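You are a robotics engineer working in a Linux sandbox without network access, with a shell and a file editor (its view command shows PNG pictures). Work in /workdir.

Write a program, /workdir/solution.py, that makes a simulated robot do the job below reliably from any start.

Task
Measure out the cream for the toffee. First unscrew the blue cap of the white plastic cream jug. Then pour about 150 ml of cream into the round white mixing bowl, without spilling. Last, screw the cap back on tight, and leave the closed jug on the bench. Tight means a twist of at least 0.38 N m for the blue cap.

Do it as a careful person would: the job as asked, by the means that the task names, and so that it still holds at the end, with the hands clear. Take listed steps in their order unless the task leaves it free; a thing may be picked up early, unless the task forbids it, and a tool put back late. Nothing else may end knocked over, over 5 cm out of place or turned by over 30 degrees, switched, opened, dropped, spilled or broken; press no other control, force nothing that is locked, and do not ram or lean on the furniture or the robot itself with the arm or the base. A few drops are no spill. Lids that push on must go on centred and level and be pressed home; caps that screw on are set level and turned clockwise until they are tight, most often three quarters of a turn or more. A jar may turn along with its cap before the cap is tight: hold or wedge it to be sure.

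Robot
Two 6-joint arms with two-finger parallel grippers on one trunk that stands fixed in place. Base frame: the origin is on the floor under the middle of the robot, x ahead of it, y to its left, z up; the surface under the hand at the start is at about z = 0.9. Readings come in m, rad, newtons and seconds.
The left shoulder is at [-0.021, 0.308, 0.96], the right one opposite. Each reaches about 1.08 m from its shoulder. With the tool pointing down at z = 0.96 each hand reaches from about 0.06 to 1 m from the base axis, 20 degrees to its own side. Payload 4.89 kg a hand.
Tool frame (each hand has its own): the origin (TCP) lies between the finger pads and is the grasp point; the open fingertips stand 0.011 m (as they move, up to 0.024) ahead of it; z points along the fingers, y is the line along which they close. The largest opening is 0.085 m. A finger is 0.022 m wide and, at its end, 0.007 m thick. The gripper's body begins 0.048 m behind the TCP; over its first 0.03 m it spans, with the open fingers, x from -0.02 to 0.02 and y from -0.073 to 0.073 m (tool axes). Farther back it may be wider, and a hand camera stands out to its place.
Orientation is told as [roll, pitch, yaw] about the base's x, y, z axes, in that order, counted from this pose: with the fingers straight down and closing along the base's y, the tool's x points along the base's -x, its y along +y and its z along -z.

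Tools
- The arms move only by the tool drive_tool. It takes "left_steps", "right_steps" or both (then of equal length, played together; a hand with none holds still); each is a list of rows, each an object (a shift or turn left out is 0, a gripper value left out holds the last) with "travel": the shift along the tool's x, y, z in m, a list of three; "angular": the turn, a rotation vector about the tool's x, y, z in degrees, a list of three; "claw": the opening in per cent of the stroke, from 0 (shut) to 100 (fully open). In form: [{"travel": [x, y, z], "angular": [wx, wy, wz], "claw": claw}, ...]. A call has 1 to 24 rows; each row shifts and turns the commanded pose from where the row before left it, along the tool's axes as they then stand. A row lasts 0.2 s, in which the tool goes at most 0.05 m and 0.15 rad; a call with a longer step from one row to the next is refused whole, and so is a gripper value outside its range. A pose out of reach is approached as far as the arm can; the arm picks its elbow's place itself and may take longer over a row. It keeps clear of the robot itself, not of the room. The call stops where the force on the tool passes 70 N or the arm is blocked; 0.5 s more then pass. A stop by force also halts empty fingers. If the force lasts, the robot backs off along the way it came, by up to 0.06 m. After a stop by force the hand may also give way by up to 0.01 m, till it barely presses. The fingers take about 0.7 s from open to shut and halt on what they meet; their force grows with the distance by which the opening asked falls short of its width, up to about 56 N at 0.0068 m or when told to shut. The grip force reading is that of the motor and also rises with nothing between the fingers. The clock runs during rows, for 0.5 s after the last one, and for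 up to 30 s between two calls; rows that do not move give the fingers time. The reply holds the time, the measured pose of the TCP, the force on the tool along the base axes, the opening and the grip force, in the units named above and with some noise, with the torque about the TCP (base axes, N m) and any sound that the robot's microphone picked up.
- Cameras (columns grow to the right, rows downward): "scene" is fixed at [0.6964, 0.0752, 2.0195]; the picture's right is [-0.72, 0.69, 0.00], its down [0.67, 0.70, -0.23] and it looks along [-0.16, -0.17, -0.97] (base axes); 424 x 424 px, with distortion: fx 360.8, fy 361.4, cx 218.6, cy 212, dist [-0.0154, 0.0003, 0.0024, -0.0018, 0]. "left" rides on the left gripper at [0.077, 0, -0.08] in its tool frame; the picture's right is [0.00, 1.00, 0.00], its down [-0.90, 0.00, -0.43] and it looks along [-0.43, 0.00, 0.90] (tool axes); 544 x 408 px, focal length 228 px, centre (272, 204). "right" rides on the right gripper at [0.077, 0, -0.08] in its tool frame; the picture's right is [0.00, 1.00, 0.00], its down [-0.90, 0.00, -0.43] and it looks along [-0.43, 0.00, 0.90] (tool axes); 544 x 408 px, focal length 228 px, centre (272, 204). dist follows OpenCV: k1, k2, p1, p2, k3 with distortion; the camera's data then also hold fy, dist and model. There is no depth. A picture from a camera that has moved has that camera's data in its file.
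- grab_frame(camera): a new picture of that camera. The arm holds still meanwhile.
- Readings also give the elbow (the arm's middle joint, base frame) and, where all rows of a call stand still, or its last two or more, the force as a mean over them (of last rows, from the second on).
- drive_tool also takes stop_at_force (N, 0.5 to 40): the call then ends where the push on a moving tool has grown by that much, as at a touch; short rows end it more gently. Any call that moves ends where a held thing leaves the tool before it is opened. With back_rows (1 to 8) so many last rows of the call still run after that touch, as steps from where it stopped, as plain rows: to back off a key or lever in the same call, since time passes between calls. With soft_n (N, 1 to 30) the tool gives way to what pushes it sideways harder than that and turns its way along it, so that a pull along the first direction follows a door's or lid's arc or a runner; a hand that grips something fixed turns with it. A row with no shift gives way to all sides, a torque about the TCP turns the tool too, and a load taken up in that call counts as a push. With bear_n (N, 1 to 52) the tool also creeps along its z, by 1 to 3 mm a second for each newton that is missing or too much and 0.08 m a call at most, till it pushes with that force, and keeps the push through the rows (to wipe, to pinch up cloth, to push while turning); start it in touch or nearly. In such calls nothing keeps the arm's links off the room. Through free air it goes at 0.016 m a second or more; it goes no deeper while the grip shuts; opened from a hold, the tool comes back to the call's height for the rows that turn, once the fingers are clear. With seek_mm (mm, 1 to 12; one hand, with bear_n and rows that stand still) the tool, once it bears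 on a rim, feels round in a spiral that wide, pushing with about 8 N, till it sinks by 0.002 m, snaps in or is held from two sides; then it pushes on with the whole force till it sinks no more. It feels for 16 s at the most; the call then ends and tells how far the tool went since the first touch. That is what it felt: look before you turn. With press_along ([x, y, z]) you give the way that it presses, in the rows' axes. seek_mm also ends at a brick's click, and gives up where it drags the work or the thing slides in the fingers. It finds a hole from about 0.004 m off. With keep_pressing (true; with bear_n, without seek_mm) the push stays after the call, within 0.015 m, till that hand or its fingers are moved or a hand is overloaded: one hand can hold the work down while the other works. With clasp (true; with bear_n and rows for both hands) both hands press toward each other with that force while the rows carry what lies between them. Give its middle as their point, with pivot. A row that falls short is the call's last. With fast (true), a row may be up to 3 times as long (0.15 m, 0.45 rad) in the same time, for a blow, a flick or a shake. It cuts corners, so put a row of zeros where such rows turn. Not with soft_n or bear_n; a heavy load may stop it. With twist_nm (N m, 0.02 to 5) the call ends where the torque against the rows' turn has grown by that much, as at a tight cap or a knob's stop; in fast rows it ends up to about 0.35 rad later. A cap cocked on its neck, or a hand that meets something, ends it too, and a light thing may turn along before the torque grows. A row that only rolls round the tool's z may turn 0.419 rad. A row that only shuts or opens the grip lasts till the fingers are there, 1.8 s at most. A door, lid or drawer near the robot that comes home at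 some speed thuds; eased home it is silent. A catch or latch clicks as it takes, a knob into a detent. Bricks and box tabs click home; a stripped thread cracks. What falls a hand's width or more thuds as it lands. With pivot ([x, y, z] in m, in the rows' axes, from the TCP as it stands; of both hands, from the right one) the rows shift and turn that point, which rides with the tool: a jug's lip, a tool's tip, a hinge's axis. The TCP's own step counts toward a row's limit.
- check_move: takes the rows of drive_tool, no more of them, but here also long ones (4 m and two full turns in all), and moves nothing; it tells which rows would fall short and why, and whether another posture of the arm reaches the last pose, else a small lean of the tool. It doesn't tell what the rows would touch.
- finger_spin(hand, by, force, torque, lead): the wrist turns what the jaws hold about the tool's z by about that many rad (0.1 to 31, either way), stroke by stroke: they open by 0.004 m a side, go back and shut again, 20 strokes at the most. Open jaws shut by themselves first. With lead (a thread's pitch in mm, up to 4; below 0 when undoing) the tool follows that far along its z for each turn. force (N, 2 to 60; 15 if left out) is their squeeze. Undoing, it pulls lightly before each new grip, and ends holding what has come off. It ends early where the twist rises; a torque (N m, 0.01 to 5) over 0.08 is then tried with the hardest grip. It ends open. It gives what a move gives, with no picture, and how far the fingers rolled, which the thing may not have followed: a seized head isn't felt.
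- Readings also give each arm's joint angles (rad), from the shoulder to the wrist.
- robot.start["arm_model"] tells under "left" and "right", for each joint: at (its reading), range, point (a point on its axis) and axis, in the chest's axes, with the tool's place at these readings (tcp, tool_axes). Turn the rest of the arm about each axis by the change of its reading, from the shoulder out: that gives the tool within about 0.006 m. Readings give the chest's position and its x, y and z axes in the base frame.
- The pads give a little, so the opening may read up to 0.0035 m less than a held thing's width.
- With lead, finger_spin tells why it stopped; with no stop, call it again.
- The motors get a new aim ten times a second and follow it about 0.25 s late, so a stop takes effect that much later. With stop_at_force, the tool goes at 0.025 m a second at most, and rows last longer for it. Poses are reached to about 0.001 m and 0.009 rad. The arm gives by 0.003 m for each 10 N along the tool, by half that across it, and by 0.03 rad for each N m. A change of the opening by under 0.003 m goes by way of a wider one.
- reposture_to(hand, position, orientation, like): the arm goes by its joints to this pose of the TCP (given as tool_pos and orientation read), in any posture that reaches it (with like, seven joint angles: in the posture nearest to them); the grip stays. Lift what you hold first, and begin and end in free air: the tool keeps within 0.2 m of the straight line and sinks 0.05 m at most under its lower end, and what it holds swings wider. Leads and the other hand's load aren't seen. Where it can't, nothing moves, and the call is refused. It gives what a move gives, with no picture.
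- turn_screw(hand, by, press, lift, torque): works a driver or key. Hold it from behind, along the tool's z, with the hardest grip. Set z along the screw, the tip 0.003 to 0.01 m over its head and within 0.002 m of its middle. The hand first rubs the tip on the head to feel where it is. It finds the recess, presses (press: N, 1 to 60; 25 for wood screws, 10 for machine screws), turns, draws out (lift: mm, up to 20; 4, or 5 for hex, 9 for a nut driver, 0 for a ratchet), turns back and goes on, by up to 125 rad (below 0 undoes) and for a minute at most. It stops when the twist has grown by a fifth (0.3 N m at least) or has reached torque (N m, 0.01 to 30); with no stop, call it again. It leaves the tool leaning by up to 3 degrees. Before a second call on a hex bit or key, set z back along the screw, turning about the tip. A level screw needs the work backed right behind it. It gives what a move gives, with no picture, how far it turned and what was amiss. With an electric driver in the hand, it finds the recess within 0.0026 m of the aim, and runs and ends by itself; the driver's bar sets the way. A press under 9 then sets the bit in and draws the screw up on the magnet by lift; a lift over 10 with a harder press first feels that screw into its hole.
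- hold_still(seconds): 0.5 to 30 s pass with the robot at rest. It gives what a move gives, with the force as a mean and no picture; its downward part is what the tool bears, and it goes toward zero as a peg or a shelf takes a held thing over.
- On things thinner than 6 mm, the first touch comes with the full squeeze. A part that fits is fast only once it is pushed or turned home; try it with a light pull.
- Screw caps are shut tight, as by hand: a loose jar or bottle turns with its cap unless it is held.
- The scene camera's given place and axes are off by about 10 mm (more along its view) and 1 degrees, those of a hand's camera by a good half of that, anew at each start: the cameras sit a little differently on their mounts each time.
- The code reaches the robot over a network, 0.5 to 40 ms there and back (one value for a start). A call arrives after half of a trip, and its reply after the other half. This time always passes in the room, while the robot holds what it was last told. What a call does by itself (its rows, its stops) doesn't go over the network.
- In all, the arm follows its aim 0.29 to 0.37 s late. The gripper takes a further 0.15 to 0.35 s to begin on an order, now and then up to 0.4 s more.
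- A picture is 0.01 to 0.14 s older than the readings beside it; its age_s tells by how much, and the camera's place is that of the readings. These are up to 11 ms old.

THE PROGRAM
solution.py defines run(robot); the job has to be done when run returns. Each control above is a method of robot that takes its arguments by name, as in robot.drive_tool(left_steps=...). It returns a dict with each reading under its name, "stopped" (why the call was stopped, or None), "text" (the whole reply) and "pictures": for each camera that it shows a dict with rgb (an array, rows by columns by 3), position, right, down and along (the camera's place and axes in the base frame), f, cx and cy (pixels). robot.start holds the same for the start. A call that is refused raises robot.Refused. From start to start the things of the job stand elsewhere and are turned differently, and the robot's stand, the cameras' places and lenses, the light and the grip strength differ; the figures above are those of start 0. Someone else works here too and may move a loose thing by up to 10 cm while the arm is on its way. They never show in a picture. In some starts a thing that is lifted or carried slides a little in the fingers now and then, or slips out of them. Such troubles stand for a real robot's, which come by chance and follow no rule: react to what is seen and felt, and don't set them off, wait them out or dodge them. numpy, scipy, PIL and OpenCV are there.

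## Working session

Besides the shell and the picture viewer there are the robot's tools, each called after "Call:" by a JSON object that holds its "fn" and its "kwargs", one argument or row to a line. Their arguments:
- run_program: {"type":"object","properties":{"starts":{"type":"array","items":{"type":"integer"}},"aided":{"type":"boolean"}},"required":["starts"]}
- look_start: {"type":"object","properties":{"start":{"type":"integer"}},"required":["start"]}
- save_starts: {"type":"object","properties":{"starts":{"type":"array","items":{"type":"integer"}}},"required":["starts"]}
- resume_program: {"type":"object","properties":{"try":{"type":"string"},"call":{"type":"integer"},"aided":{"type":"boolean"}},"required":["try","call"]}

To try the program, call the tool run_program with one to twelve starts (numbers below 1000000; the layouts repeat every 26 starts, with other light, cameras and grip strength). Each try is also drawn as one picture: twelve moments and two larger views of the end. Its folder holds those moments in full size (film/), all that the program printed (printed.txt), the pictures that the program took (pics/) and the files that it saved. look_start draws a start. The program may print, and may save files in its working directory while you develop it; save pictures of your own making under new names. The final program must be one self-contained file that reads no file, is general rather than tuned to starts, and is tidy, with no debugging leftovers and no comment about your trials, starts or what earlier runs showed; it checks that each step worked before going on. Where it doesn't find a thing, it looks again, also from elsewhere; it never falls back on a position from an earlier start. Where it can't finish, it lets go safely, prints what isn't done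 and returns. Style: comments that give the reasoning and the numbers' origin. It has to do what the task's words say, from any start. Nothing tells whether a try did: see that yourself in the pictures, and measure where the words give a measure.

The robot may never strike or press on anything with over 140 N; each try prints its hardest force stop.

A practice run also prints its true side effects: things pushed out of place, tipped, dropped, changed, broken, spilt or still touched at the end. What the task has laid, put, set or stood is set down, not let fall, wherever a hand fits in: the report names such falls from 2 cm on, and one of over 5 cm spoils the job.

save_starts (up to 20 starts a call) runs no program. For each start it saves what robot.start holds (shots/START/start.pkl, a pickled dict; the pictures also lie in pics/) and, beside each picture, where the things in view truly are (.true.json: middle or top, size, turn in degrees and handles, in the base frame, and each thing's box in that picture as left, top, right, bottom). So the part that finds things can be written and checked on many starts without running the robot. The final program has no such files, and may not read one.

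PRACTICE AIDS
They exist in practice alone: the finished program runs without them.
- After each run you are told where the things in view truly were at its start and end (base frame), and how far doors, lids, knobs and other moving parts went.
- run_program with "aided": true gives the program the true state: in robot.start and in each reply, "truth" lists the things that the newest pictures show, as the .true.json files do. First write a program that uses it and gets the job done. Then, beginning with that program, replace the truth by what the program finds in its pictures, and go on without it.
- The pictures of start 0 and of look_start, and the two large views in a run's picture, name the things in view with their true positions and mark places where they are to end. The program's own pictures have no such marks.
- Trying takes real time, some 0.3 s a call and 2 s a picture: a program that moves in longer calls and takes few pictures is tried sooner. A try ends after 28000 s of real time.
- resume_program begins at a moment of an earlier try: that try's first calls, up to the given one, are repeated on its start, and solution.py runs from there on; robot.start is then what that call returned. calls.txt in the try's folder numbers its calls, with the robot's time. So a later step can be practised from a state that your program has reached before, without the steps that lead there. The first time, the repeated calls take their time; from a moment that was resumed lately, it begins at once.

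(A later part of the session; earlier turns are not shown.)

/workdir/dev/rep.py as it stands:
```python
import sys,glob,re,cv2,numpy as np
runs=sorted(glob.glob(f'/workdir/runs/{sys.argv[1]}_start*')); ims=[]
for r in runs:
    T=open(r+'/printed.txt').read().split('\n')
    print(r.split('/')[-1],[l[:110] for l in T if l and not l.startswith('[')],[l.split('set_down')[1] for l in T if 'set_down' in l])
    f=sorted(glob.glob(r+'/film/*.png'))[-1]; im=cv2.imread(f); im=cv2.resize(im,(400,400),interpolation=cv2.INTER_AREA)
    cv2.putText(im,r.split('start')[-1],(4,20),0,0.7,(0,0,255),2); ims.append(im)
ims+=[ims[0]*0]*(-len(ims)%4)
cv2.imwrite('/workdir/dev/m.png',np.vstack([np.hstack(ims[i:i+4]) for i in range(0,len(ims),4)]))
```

Call:
{"fn": "run_program", "kwargs": {
  "starts": [6009,6012,6013,6014,6017,6020,6021,6023,6026,6027,6029,6031]
}}

```text
start 6009: the program ran to its end; ended at 376 s after 143 calls; force stops 0; side effects: none; picture: runs/044_start6009/film.png
truly, at the start (base frame, m): cream jug middle [0.734, -0.205, 1.024], turned -163.0 degrees; white mixing bowl middle [0.642, 0.072, 1.042], turned 180.0 degrees; pin magnet middle [0.762, 0.002, 1.316], turned 0.0 degrees; bench scale power key middle [0.5, 0.141, 0.939], slid to -0.0 (shut 0.0, open 0.002); bench scale tare key middle [0.5, 0.001, 0.939], slid to -0.0 (shut 0.0, open 0.002); hob power key middle [0.487, 0.287, 0.964], slid to -0.0 (shut 0.0, open 0.002); hob plus key middle [0.487, 0.335, 0.964], slid to -0.0 (shut 0.0, open 0.002); butter piece middle [0.619, 0.351, 1.059], turned -168.0 degrees; bench scale middle [0.603, 0.072, 0.939], turned -90.0 degrees
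truly, at the end (base frame, m): cream jug middle [0.523, -0.233, 1.024], turned -24.0 degrees; white mixing bowl middle [0.642, 0.072, 1.042], turned 180.0 degrees; blue cap middle [0.513, -0.229, 1.144], turned 70.0 degrees; pin magnet middle [0.762, 0.002, 1.316], turned 0.0 degrees; hob power key middle [0.487, 0.287, 0.964], slid to -0.0 (shut 0.0, open 0.002); bench scale power key middle [0.5, 0.141, 0.939], slid to -0.0 (shut 0.0, open 0.002); butter piece middle [0.619, 0.351, 1.059], turned -168.0 degrees; hob plus key middle [0.487, 0.335, 0.964], slid to -0.0 (shut 0.0, open 0.002); bench scale tare key middle [0.5, 0.001, 0.939], slid to -0.0 (shut 0.0, open 0.002); hob minus key middle [0.487, 0.373, 0.964], slid to -0.0 (shut 0.0, open 0.002); butter piece middle [0.68, 0.345, 1.063], turned -162.0 degrees; round cake tin middle [0.434, -0.712, 1.183], turned -140.0 degrees; bench scale middle [0.603, 0.072, 0.939], turned -90.0 degrees
truly, parts that move: bench scale power key slides from 0 (shut) to 2 (open) mm: -0 at the start, -0 to -0 on the way, -0 at the end; bench scale tare key slides from 0 (shut) to 2 (open) mm: -0 at the start, -0 to -0 on the way, -0 at the end; hob power key slides from 0 (shut) to 2 (open) mm: -0 at the start, -0 to -0 on the way, -0 at the end; hob plus key slides from 0 (shut) to 2 (open) mm: -0 at the start, -0 to -0 on the way, -0 at the end; hob minus key slides from 0 (shut) to 2 (open) mm: -0 at the start, -0 to -0 on the way, -0 at the end
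Poured 145 ml of cream, by weight.

start 6012: the program ran to its end; ended at 327 s after 126 calls; force stops 0; side effects: none; picture: runs/044_start6012/film.png
truly, at the start (base frame, m): cream jug middle [0.65, -0.118, 1.024], turned 159.0 degrees; white mixing bowl middle [0.592, 0.122, 1.042], turned 180.0 degrees; pin magnet middle [0.712, 0.052, 1.316], turned 0.0 degrees; blue cap middle [0.66, -0.122, 1.144], turned 159.0 degrees; bench scale tare key middle [0.45, 0.051, 0.939], slid to -0.0 (shut 0.0, open 0.002); perforated utensil pot middle [0.79, -0.17, 1.399], turned -163.0 degrees; bench scale power key middle [0.45, 0.191, 0.939], slid to -0.0 (shut 0.0, open 0.002)
truly, at the end (base frame, m): cream jug middle [0.469, -0.178, 1.024], turned -27.0 degrees; white mixing bowl middle [0.592, 0.122, 1.042], turned 180.0 degrees; blue cap middle [0.459, -0.173, 1.144], turned -106.0 degrees; pin magnet middle [0.712, 0.052, 1.316], turned 0.0 degrees; hob power key middle [0.437, 0.337, 0.964], slid to -0.0 (shut 0.0, open 0.002); bench scale power key middle [0.45, 0.191, 0.939], slid to -0.0 (shut 0.0, open 0.002); butter piece middle [0.569, 0.401, 1.059], turned -168.0 degrees; hob plus key middle [0.437, 0.385, 0.964], slid to -0.0 (shut 0.0, open 0.002); bench scale tare key middle [0.45, 0.051, 0.939], slid to -0.0 (shut 0.0, open 0.002); hob minus key middle [0.437, 0.423, 0.964], slid to -0.0 (shut 0.0, open 0.002); butter piece middle [0.63, 0.395, 1.063], turned -162.0 degrees; butter piece middle [0.56, 0.488, 1.066], turned 180.0 degrees; round cake tin middle [0.384, -0.662, 1.183], turned -140.0 degrees; bench scale middle [0.553, 0.122, 0.939], turned -90.0 degrees; butter piece middle [0.622, 0.453, 1.058], turned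 -166.0 degrees
truly, parts that move: bench scale tare key slides from 0 (shut) to 2 (open) mm: -0 at the start, -0 to -0 on the way, -0 at the end; bench scale power key slides from 0 (shut) to 2 (open) mm: -0 at the start, -0 to -0 on the way, -0 at the end; hob power key slides from 0 (shut) to 2 (open) mm: -0 at the start, -0 to -0 on the way, -0 at the end; hob plus key slides from 0 (shut) to 2 (open) mm: -0 at the start, -0 to -0 on the way, -0 at the end; hob minus key slides from 0 (shut) to 2 (open) mm: -0 at the start, -0 to -0 on the way, -0 at the end
Poured 147 ml of cream, by weight.

start 6013: the program ran to its end; ended at 341 s after 134 calls; force stops 0; side effects: none; picture: runs/044_start6013/film.png
truly, at the start (base frame, m): cream jug middle [0.489, -0.136, 1.024], turned 156.0 degrees; white mixing bowl middle [0.642, 0.172, 1.042], turned 180.0 degrees; blue cap middle [0.499, -0.14, 1.144], turned 156.0 degrees; pin magnet middle [0.762, 0.102, 1.316], turned 0.0 degrees; bench scale tare key middle [0.5, 0.101, 0.939], slid to -0.0 (shut 0.0, open 0.002); bench scale power key middle [0.5, 0.241, 0.939], slid to -0.0 (shut 0.0, open 0.002)
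truly, at the end (base frame, m): cream jug middle [0.52, -0.133, 1.024], turned -29.0 degrees; white mixing bowl middle [0.642, 0.172, 1.042], turned 180.0 degrees; blue cap middle [0.51, -0.127, 1.144], turned -117.0 degrees; pin magnet middle [0.762, 0.102, 1.316], turned 0.0 degrees; hob power key middle [0.487, 0.387, 0.964], slid to -0.0 (shut 0.0, open 0.002); bench scale power key middle [0.5, 0.241, 0.939], slid to -0.0 (shut 0.0, open 0.002); butter piece middle [0.619, 0.451, 1.059], turned -168.0 degrees; hob plus key middle [0.487, 0.435, 0.964], slid to -0.0 (shut 0.0, open 0.002); bench scale tare key middle [0.5, 0.101, 0.939], slid to -0.0 (shut 0.0, open 0.002); hob minus key middle [0.487, 0.473, 0.964], slid to -0.0 (shut 0.0, open 0.002); butter piece middle [0.68, 0.445, 1.063], turned -162.0 degrees; butter piece middle [0.61, 0.538, 1.066], turned 180.0 degrees; round cake tin middle [0.434, -0.612, 1.183], turned -140.0 degrees; bench scale middle [0.603, 0.172, 0.939], turned -90.0 degrees; butter piece middle [0.672, 0.503, 1.058], turned -166.0 degrees
truly, parts that move: bench scale tare key slides from 0 (shut) to 2 (open) mm: -0 at the start, -0 to -0 on the way, -0 at the end; bench scale power key slides from 0 (shut) to 2 (open) mm: -0 at the start, -0 to -0 on the way, -0 at the end; hob power key slides from 0 (shut) to 2 (open) mm: -0 at the start, -0 to -0 on the way, -0 at the end; hob plus key slides from 0 (shut) to 2 (open) mm: -0 at the start, -0 to -0 on the way, -0 at the end; hob minus key slides from 0 (shut) to 2 (open) mm: -0 at the start, -0 to -0 on the way, -0 at the end
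Poured 143 ml of cream, by weight.

start 6014: the program ran to its end; ended at 345 s after 135 calls; force stops 0; side effects: none; picture: runs/044_start6014/film.png
truly, at the start (base frame, m): cream jug middle [0.544, -0.076, 1.024], turned 21.0 degrees; white mixing bowl middle [0.642, 0.122, 1.042], turned 180.0 degrees; blue cap middle [0.534, -0.08, 1.144], turned 21.0 degrees; pin magnet middle [0.762, 0.052, 1.316], turned 0.0 degrees; bench scale tare key middle [0.5, 0.051, 0.939], slid to -0.0 (shut 0.0, open 0.002); bench scale power key middle [0.5, 0.191, 0.939], slid to -0.0 (shut 0.0, open 0.002); hob power key middle [0.487, 0.337, 0.964], slid to -0.0 (shut 0.0, open 0.002)
truly, at the end (base frame, m): cream jug middle [0.522, -0.19, 1.024], turned -28.0 degrees; white mixing bowl middle [0.642, 0.122, 1.042], turned 180.0 degrees; blue cap middle [0.512, -0.185, 1.144], turned -118.0 degrees; pin magnet middle [0.762, 0.052, 1.316], turned 0.0 degrees; hob power key middle [0.487, 0.337, 0.964], slid to -0.0 (shut 0.0, open 0.002); bench scale power key middle [0.5, 0.191, 0.939], slid to -0.0 (shut 0.0, open 0.002); butter piece middle [0.619, 0.401, 1.059], turned -168.0 degrees; hob plus key middle [0.487, 0.385, 0.964], slid to -0.0 (shut 0.0, open 0.002); bench scale tare key middle [0.5, 0.051, 0.939], slid to -0.0 (shut 0.0, open 0.002); butter piece middle [0.68, 0.395, 1.063], turned -162.0 degrees; hob minus key middle [0.487, 0.423, 0.964], slid to -0.0 (shut 0.0, open 0.002); round cake tin middle [0.434, -0.662, 1.183], turned -140.0 degrees; bench scale middle [0.603, 0.122, 0.939], turned -90.0 degrees
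truly, parts that move: bench scale tare key slides from 0 (shut) to 2 (open) mm: -0 at the start, -0 to -0 on the way, -0 at the end; bench scale power key slides from 0 (shut) to 2 (open) mm: -0 at the start, -0 to -0 on the way, -0 at the end; hob power key slides from 0 (shut) to 2 (open) mm: -0 at the start, -0 to -0 on the way, -0 at the end; hob plus key slides from 0 (shut) to 2 (open) mm: -0 at the start, -0 to -0 on the way, -0 at the end; hob minus key slides from 0 (shut) to 2 (open) mm: -0 at the start, -0 to -0 on the way, -0 at the end
Poured 153 ml of cream, by weight.

start 6017: the program ran to its end; ended at 385 s after 148 calls; force stops 0; side effects: none; picture: runs/044_start6017/film.png
truly, at the start (base frame, m): cream jug middle [0.492, -0.178, 1.024], turned 41.0 degrees; white mixing bowl middle [0.692, 0.272, 1.042], turned 180.0 degrees; blue cap middle [0.484, -0.185, 1.144], turned 41.0 degrees; round cake tin middle [0.485, -0.512, 1.183], turned -140.0 degrees; bench scale tare key middle [0.55, 0.201, 0.939], slid to -0.0 (shut 0.0, open 0.002)
truly, at the end (base frame, m): cream jug middle [0.582, -0.038, 1.024], turned -25.0 degrees; white mixing bowl middle [0.692, 0.272, 1.042], turned 180.0 degrees; blue cap middle [0.572, -0.034, 1.144], turned -113.0 degrees; pin magnet middle [0.812, 0.202, 1.316], turned 0.0 degrees; hob power key middle [0.537, 0.487, 0.964], slid to -0.0 (shut 0.0, open 0.002); bench scale power key middle [0.55, 0.341, 0.939], slid to -0.0 (shut 0.0, open 0.002); butter piece middle [0.669, 0.551, 1.059], turned -168.0 degrees; hob plus key middle [0.537, 0.535, 0.964], slid to -0.0 (shut 0.0, open 0.002); bench scale tare key middle [0.55, 0.201, 0.939], slid to -0.0 (shut 0.0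, open 0.002); butter piece middle [0.73, 0.545, 1.063], turned -162.0 degrees; hob minus key middle [0.537, 0.573, 0.964], slid to -0.0 (shut 0.0, open 0.002); bench scale middle [0.653, 0.272, 0.939], turned -90.0 degrees; butter piece middle [0.722, 0.603, 1.058], turned -166.0 degrees
truly, parts that move: bench scale tare key slides from 0 (shut) to 2 (open) mm: -0 at the start, -0 to -0 on the way, -0 at the end; hob power key slides from 0 (shut) to 2 (open) mm: -0 at the start, -0 to -0 on the way, -0 at the end; bench scale power key slides from 0 (shut) to 2 (open) mm: -0 at the start, -0 to -0 on the way, -0 at the end; hob plus key slides from 0 (shut) to 2 (open) mm: -0 at the start, -0 to -0 on the way, -0 at the end; hob minus key slides from 0 (shut) to 2 (open) mm: -0 at the start, -0 to -0 on the way, -0 at the end
Poured 143 ml of cream, by weight.

start 6020: the program ran to its end; ended at 372 s after 143 calls; force stops 0; side effects: none; picture: runs/044_start6020/film.png
truly, at the start (base frame, m): cream jug middle [0.714, -0.134, 1.024], turned -49.0 degrees; white mixing bowl middle [0.687, 0.094, 1.042], turned -172.0 degrees; blue cap middle [0.707, -0.125, 1.144], turned -49.0 degrees; bench scale tare key middle [0.55, 0.051, 0.939], slid to -0.0 (shut 0.0, open 0.002); bench scale power key middle [0.55, 0.191, 0.939], slid to -0.0 (shut 0.0, open 0.002); pin magnet middle [0.812, 0.052, 1.316], turned 0.0 degrees
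truly, at the end (base frame, m): cream jug middle [0.556, -0.21, 1.024], turned -32.0 degrees; white mixing bowl middle [0.687, 0.094, 1.042], turned -172.0 degrees; blue cap middle [0.547, -0.204, 1.144], turned -128.0 degrees; pin magnet middle [0.812, 0.052, 1.316], turned 0.0 degrees; bench scale power key middle [0.55, 0.191, 0.939], slid to -0.0 (shut 0.0, open 0.002); hob power key middle [0.537, 0.337, 0.964], slid to -0.0 (shut 0.0, open 0.002); butter piece middle [0.669, 0.401, 1.059], turned -168.0 degrees; round cake tin middle [0.484, -0.662, 1.183], turned -140.0 degrees; bench scale tare key middle [0.55, 0.051, 0.939], slid to -0.0 (shut 0.0, open 0.002); hob plus key middle [0.537, 0.385, 0.964], slid to -0.0 (shut 0.0, open 0.002); hob minus key middle [0.537, 0.423, 0.964], slid to -0.0 (shut 0.0, open 0.002); butter piece middle [0.73, 0.395, 1.063], turned -162.0 degrees; bench scale middle [0.653, 0.122, 0.939], turned -90.0 degrees
truly, parts that move: bench scale tare key slides from 0 (shut) to 2 (open) mm: -0 at the start, -0 to -0 on the way, -0 at the end; bench scale power key slides from 0 (shut) to 2 (open) mm: -0 at the start, -0 to -0 on the way, -0 at the end; hob power key slides from 0 (shut) to 2 (open) mm: -0 at the start, -0 to -0 on the way, -0 at the end; hob plus key slides from 0 (shut) to 2 (open) mm: -0 at the start, -0 to -0 on the way, -0 at the end; hob minus key slides from 0 (shut) to 2 (open) mm: -0 at the start, -0 to -0 on the way, -0 at the end
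Poured 150 ml of cream, by weight.

start 6021: the program ran to its end; ended at 384 s after 163 calls; force stops 0; side effects: none; picture: runs/044_start6021/film.png
truly, at the start (base frame, m): cream jug middle [0.783, -0.128, 1.024], turned -66.0 degrees; white mixing bowl middle [0.692, 0.172, 1.042], turned 180.0 degrees; bench scale tare key middle [0.55, 0.101, 0.939], slid to -0.0 (shut 0.0, open 0.002); bench scale power key middle [0.55, 0.241, 0.939], slid to -0.0 (shut 0.0, open 0.002); pin magnet middle [0.812, 0.102, 1.316], turned 0.0 degrees
truly, at the end (base frame, m): cream jug middle [0.579, -0.14, 1.024], turned -24.0 degrees; white mixing bowl middle [0.692, 0.172, 1.042], turned 180.0 degrees; blue cap middle [0.569, -0.136, 1.144], turned -116.0 degrees; pin magnet middle [0.812, 0.102, 1.316], turned 0.0 degrees; hob power key middle [0.537, 0.387, 0.964], slid to -0.0 (shut 0.0, open 0.002); bench scale power key middle [0.55, 0.241, 0.939], slid to -0.0 (shut 0.0, open 0.002); butter piece middle [0.669, 0.451, 1.059], turned -168.0 degrees; hob plus key middle [0.537, 0.435, 0.964], slid to -0.0 (shut 0.0, open 0.002); bench scale tare key middle [0.55, 0.101, 0.939], slid to -0.0 (shut 0.0, open 0.002); butter piece middle [0.73, 0.445, 1.063], turned -162.0 degrees; round cake tin middle [0.484, -0.612, 1.183], turned -140.0 degrees; hob minus key middle [0.537, 0.473, 0.964], slid to -0.0 (shut 0.0, open 0.002); butter piece middle [0.66, 0.538, 1.066], turned 180.0 degrees; bench scale middle [0.653, 0.172, 0.939], turned -90.0 degrees; butter piece middle [0.722, 0.503, 1.058], turned -166.0 degrees
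truly, parts that move: bench scale tare key slides from 0 (shut) to 2 (open) mm: -0 at the start, -0 to -0 on the way, -0 at the end; bench scale power key slides from 0 (shut) to 2 (open) mm: -0 at the start, -0 to -0 on the way, -0 at the end; hob power key slides from 0 (shut) to 2 (open) mm: -0 at the start, -0 to -0 on the way, -0 at the end; hob plus key slides from 0 (shut) to 2 (open) mm: -0 at the start, -0 to -0 on the way, -0 at the end; hob minus key slides from 0 (shut) to 2 (open) mm: -0 at the start, -0 to -0 on the way, -0 at the end
Poured 160 ml of cream, by weight.

start 6023: the program ran to its end; ended at 329 s after 129 calls; force stops 0; side effects: none; picture: runs/044_start6023/film.png
truly, at the start (base frame, m): cream jug middle [0.46, -0.263, 1.024], turned -17.0 degrees; white mixing bowl middle [0.642, 0.122, 1.042], turned 180.0 degrees; blue cap middle [0.45, -0.26, 1.144], turned -17.0 degrees; pin magnet middle [0.762, 0.052, 1.316], turned 0.0 degrees; round cake tin middle [0.435, -0.662, 1.183], turned -140.0 degrees; bench scale tare key middle [0.5, 0.051, 0.939], slid to -0.0 (shut 0.0, open 0.002)
truly, at the end (base frame, m): cream jug middle [0.521, -0.181, 1.024], turned -27.0 degrees; white mixing bowl middle [0.642, 0.122, 1.042], turned -180.0 degrees; blue cap middle [0.511, -0.176, 1.144], turned -115.0 degrees; pin magnet middle [0.762, 0.052, 1.316], turned 0.0 degrees; hob power key middle [0.487, 0.337, 0.964], slid to -0.0 (shut 0.0, open 0.002); bench scale power key middle [0.5, 0.191, 0.939], slid to -0.0 (shut 0.0, open 0.002); butter piece middle [0.619, 0.401, 1.059], turned -168.0 degrees; hob plus key middle [0.487, 0.385, 0.964], slid to -0.0 (shut 0.0, open 0.002); bench scale tare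 key middle [0.5, 0.051, 0.939], slid to -0.0 (shut 0.0, open 0.002); butter piece middle [0.68, 0.395, 1.063], turned -162.0 degrees; hob minus key middle [0.487, 0.423, 0.964], slid to -0.0 (shut 0.0, open 0.002); round cake tin middle [0.435, -0.662, 1.183], turned -140.0 degrees; butter piece middle [0.61, 0.488, 1.066], turned -180.0 degrees; bench scale middle [0.603, 0.122, 0.939], turned -90.0 degrees; butter piece middle [0.672, 0.453, 1.058], turned -166.0 degrees
truly, parts that move: bench scale tare key slides from 0 (shut) to 2 (open) mm: -0 at the start, -0 to -0 on the way, -0 at the end; hob power key slides from 0 (shut) to 2 (open) mm: -0 at the start, -0 to -0 on the way, -0 at the end; bench scale power key slides from 0 (shut) to 2 (open) mm: -0 at the start, -0 to -0 on the way, -0 at the end; hob plus key slides from 0 (shut) to 2 (open) mm: -0 at the start, -0 to -0 on the way, -0 at the end; hob minus key slides from 0 (shut) to 2 (open) mm: -0 at the start, -0 to -0 on the way, -0 at the end
Poured 144 ml of cream, by weight.

start 6026: the program ran to its end; ended at 358 s after 142 calls; force stops 0; side effects: none; picture: runs/044_start6026/film.png
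truly, at the start (base frame, m): cream jug middle [0.726, -0.159, 1.024], turned 13.0 degrees; white mixing bowl middle [0.692, 0.122, 1.042], turned 180.0 degrees; bench scale tare key middle [0.55, 0.051, 0.939], slid to -0.0 (shut 0.0, open 0.002); bench scale power key middle [0.55, 0.191, 0.939], slid to -0.0 (shut 0.0, open 0.002); pin magnet middle [0.812, 0.052, 1.316], turned 0.0 degrees; blue cap middle [0.716, -0.161, 1.144], turned 13.0 degrees
truly, at the end (base frame, m): cream jug middle [0.572, -0.179, 1.024], turned -28.0 degrees; white mixing bowl middle [0.692, 0.122, 1.042], turned 180.0 degrees; blue cap middle [0.563, -0.174, 1.144], turned -118.0 degrees; pin magnet middle [0.812, 0.052, 1.316], turned 0.0 degrees; hob power key middle [0.537, 0.337, 0.964], slid to -0.0 (shut 0.0, open 0.002); bench scale power key middle [0.55, 0.191, 0.939], slid to -0.0 (shut 0.0, open 0.002); butter piece middle [0.669, 0.401, 1.059], turned -168.0 degrees; hob plus key middle [0.537, 0.385, 0.964], slid to -0.0 (shut 0.0, open 0.002); bench scale tare key middle [0.55, 0.051, 0.939], slid to -0.0 (shut 0.0, open 0.002); butter piece middle [0.73, 0.395, 1.063], turned -162.0 degrees; hob minus key middle [0.537, 0.423, 0.964], slid to -0.0 (shut 0.0, open 0.002); round cake tin middle [0.484, -0.662, 1.183], turned -140.0 degrees; bench scale middle [0.653, 0.122, 0.939], turned -90.0 degrees
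truly, parts that move: bench scale tare key slides from 0 (shut) to 2 (open) mm: -0 at the start, -0 to -0 on the way, -0 at the end; bench scale power key slides from 0 (shut) to 2 (open) mm: -0 at the start, -0 to -0 on the way, -0 at the end; hob power key slides from 0 (shut) to 2 (open) mm: -0 at the start, -0 to -0 on the way, -0 at the end; hob plus key slides from 0 (shut) to 2 (open) mm: -0 at the start, -0 to -0 on the way, -0 at the end; hob minus key slides from 0 (shut) to 2 (open) mm: -0 at the start, -0 to -0 on the way, -0 at the end
Poured 142 ml of cream, by weight.

start 6027: the program ran to its end; ended at 341 s after 139 calls; force stops 0; side effects: none; picture: runs/044_start6027/film.png
truly, at the start (base frame, m): cream jug middle [0.64, -0.359, 1.024], turned -20.0 degrees; white mixing bowl middle [0.692, 0.122, 1.042], turned 180.0 degrees; blue cap middle [0.63, -0.355, 1.144], turned -20.0 degrees; round cake tin middle [0.484, -0.662, 1.183], turned -140.0 degrees; bench scale tare key middle [0.55, 0.051, 0.939], slid to -0.0 (shut 0.0, open 0.002); pin magnet middle [0.812, 0.052, 1.316], turned 0.0 degrees; bench scale power key middle [0.55, 0.191, 0.939], slid to -0.0 (shut 0.0, open 0.002)
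truly, at the end (base frame, m): cream jug middle [0.578, -0.175, 1.024], turned -25.0 degrees; white mixing bowl middle [0.692, 0.122, 1.042], turned 180.0 degrees; blue cap middle [0.568, -0.17, 1.144], turned -115.0 degrees; pin magnet middle [0.812, 0.052, 1.316], turned 0.0 degrees; hob power key middle [0.537, 0.337, 0.964], slid to -0.0 (shut 0.0, open 0.002); butter piece middle [0.669, 0.401, 1.059], turned -168.0 degrees; bench scale power key middle [0.55, 0.191, 0.939], slid to -0.0 (shut 0.0, open 0.002); hob plus key middle [0.537, 0.385, 0.964], slid to -0.0 (shut 0.0, open 0.002); butter piece middle [0.73, 0.395, 1.063], turned -162.0 degrees; bench scale tare key middle [0.55, 0.051, 0.939], slid to -0.0 (shut 0.0, open 0.002); hob minus key middle [0.537, 0.423, 0.964], slid to -0.0 (shut 0.0, open 0.002); butter piece middle [0.66, 0.488, 1.066], turned 180.0 degrees; round cake tin middle [0.484, -0.662, 1.183], turned -140.0 degrees; bench scale middle [0.653, 0.122, 0.939], turned -90.0 degrees; butter piece middle [0.722, 0.453, 1.058], turned -166.0 degrees
truly, parts that move: bench scale tare key slides from 0 (shut) to 2 (open) mm: -0 at the start, -0 to -0 on the way, -0 at the end; bench scale power key slides from 0 (shut) to 2 (open) mm: -0 at the start, -0 to -0 on the way, -0 at the end; hob power key slides from 0 (shut) to 2 (open) mm: -0 at the start, -0 to -0 on the way, -0 at the end; hob plus key slides from 0 (shut) to 2 (open) mm: -0 at the start, -0 to -0 on the way, -0 at the end; hob minus key slides from 0 (shut) to 2 (open) mm: -0 at the start, -0 to -0 on the way, -0 at the end
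Poured 150 ml of cream, by weight.

start 6029: the program ran to its end; ended at 351 s after 141 calls; force stops 0; side effects: none; picture: runs/044_start6029/film.png
truly, at the start (base frame, m): cream jug middle [0.566, -0.24, 1.024], turned 163.0 degrees; white mixing bowl middle [0.642, 0.172, 1.042], turned 180.0 degrees; blue cap middle [0.576, -0.243, 1.144], turned 163.0 degrees; pin magnet middle [0.762, 0.102, 1.316], turned 0.0 degrees; bench scale tare key middle [0.5, 0.101, 0.939], slid to -0.0 (shut 0.0, open 0.002); bench scale power key middle [0.5, 0.241, 0.939], slid to -0.0 (shut 0.0, open 0.002); round cake tin middle [0.434, -0.612, 1.183], turned -140.0 degrees
truly, at the end (base frame, m): cream jug middle [0.525, -0.142, 1.024], turned -24.0 degrees; white mixing bowl middle [0.642, 0.172, 1.042], turned 180.0 degrees; blue cap middle [0.515, -0.137, 1.144], turned -110.0 degrees; pin magnet middle [0.762, 0.102, 1.316], turned 0.0 degrees; hob power key middle [0.487, 0.387, 0.964], slid to -0.0 (shut 0.0, open 0.002); bench scale power key middle [0.5, 0.241, 0.939], slid to -0.0 (shut 0.0, open 0.002); butter piece middle [0.619, 0.451, 1.059], turned -168.0 degrees; hob plus key middle [0.487, 0.435, 0.964], slid to -0.0 (shut 0.0, open 0.002); bench scale tare key middle [0.5, 0.101, 0.939], slid to -0.0 (shut 0.0, open 0.002); butter piece middle [0.68, 0.445, 1.063], turned -162.0 degrees; hob minus key middle [0.487, 0.473, 0.964], slid to -0.0 (shut 0.0, open 0.002); round cake tin middle [0.434, -0.612, 1.183], turned -140.0 degrees; butter piece middle [0.61, 0.538, 1.066], turned 180.0 degrees; bench scale middle [0.603, 0.172, 0.939], turned -90.0 degrees; butter piece middle [0.672, 0.503, 1.058], turned -166.0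 degrees
truly, parts that move: bench scale tare key slides from 0 (shut) to 2 (open) mm: -0 at the start, -0 to -0 on the way, -0 at the end; bench scale power key slides from 0 (shut) to 2 (open) mm: -0 at the start, -0 to -0 on the way, -0 at the end; hob power key slides from 0 (shut) to 2 (open) mm: -0 at the start, -0 to -0 on the way, -0 at the end; hob plus key slides from 0 (shut) to 2 (open) mm: -0 at the start, -0 to -0 on the way, -0 at the end; hob minus key slides from 0 (shut) to 2 (open) mm: -0 at the start, -0 to -0 on the way, -0 at the end
Poured 150 ml of cream, by weight.

start 6031: the program ran to its end; ended at 415 s after 156 calls; force stops 0; side effects: none; picture: runs/044_start6031/film.png
truly, at the start (base frame, m): cream jug middle [0.403, -0.188, 1.024], turned -106.0 degrees; white mixing bowl middle [0.592, 0.072, 1.042], turned 180.0 degrees; blue cap middle [0.406, -0.177, 1.144], turned -106.0 degrees; pin magnet middle [0.712, 0.002, 1.316], turned 0.0 degrees; bench scale tare key middle [0.45, 0.001, 0.939], slid to -0.0 (shut 0.0, open 0.002); bench scale power key middle [0.45, 0.141, 0.939], slid to -0.0 (shut 0.0, open 0.002); bench scale middle [0.553, 0.072, 0.939], turned -90.0 degrees; fluted cutter middle [0.815, 0.015, 1.35], turned 180.0 degrees; fluted cutter middle [0.816, 0.015, 1.375], turned 180.0 degrees; hob power key middle [0.437, 0.287, 0.964], slid to -0.0 (shut 0.0, open 0.002)
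truly, at the end (base frame, m): cream jug middle [0.477, -0.231, 1.024], turned -28.0 degrees; white mixing bowl middle [0.592, 0.072, 1.042], turned 180.0 degrees; blue cap middle [0.468, -0.226, 1.144], turned 63.0 degrees; pin magnet middle [0.712, 0.002, 1.316], turned 0.0 degrees; hob power key middle [0.437, 0.287, 0.964], slid to -0.0 (shut 0.0, open 0.002); butter piece middle [0.569, 0.351, 1.059], turned -168.0 degrees; bench scale power key middle [0.45, 0.141, 0.939], slid to -0.0 (shut 0.0, open 0.002); hob plus key middle [0.437, 0.335, 0.964], slid to -0.0 (shut 0.0, open 0.002); bench scale tare key middle [0.45, 0.001, 0.939], slid to -0.0 (shut 0.0, open 0.002); butter piece middle [0.63, 0.345, 1.063], turned -162.0 degrees; hob minus key middle [0.437, 0.373, 0.964], slid to -0.0 (shut 0.0, open 0.002); round cake tin middle [0.384, -0.712, 1.183], turned -140.0 degrees; bench scale middle [0.553, 0.072, 0.939], turned -90.0 degrees
truly, parts that move: bench scale tare key slides from 0 (shut) to 2 (open) mm: -0 at the start, -0 to -0 on the way, -0 at the end; bench scale power key slides from 0 (shut) to 2 (open) mm: -0 at the start, -0 to -0 on the way, -0 at the end; hob power key slides from 0 (shut) to 2 (open) mm: -0 at the start, -0 to -0 on the way, -0 at the end; hob plus key slides from 0 (shut) to 2 (open) mm: -0 at the start, -0 to -0 on the way, -0 at the end; hob minus key slides from 0 (shut) to 2 (open) mm: -0 at the start, -0 to -0 on the way, -0 at the end
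Poured 156 ml of cream, by weight.
```

```bash
cd /workdir; cmp solution.py dev/final_v3.py && echo same; wc solution.py; python3 dev/rep.py 044; ls runs | tail -5
```

```text
same
 1288  8577 67254 solution.py
044_start6009 ['Poured 145 ml of cream, by weight.'] []
044_start6012 ['Poured 147 ml of cream, by weight.'] []
044_start6013 ['Poured 143 ml of cream, by weight.'] []
044_start6014 ['Poured 153 ml of cream, by weight.'] []
044_start6017 ['Poured 143 ml of cream, by weight.'] []
044_start6020 ['Poured 150 ml of cream, by weight.'] []
044_start6021 ['Poured 160 ml of cream, by weight.'] []
044_start6023 ['Poured 144 ml of cream, by weight.'] []
044_start6026 ['Poured 142 ml of cream, by weight.'] []
044_start6027 ['Poured 150 ml of cream, by weight.'] []
044_start6029 ['Poured 150 ml of cream, by weight.'] []
044_start6031 ['Poured 156 ml of cream, by weight.'] []
044_start6023
044_start6026
044_start6027
044_start6029
044_start6031
```

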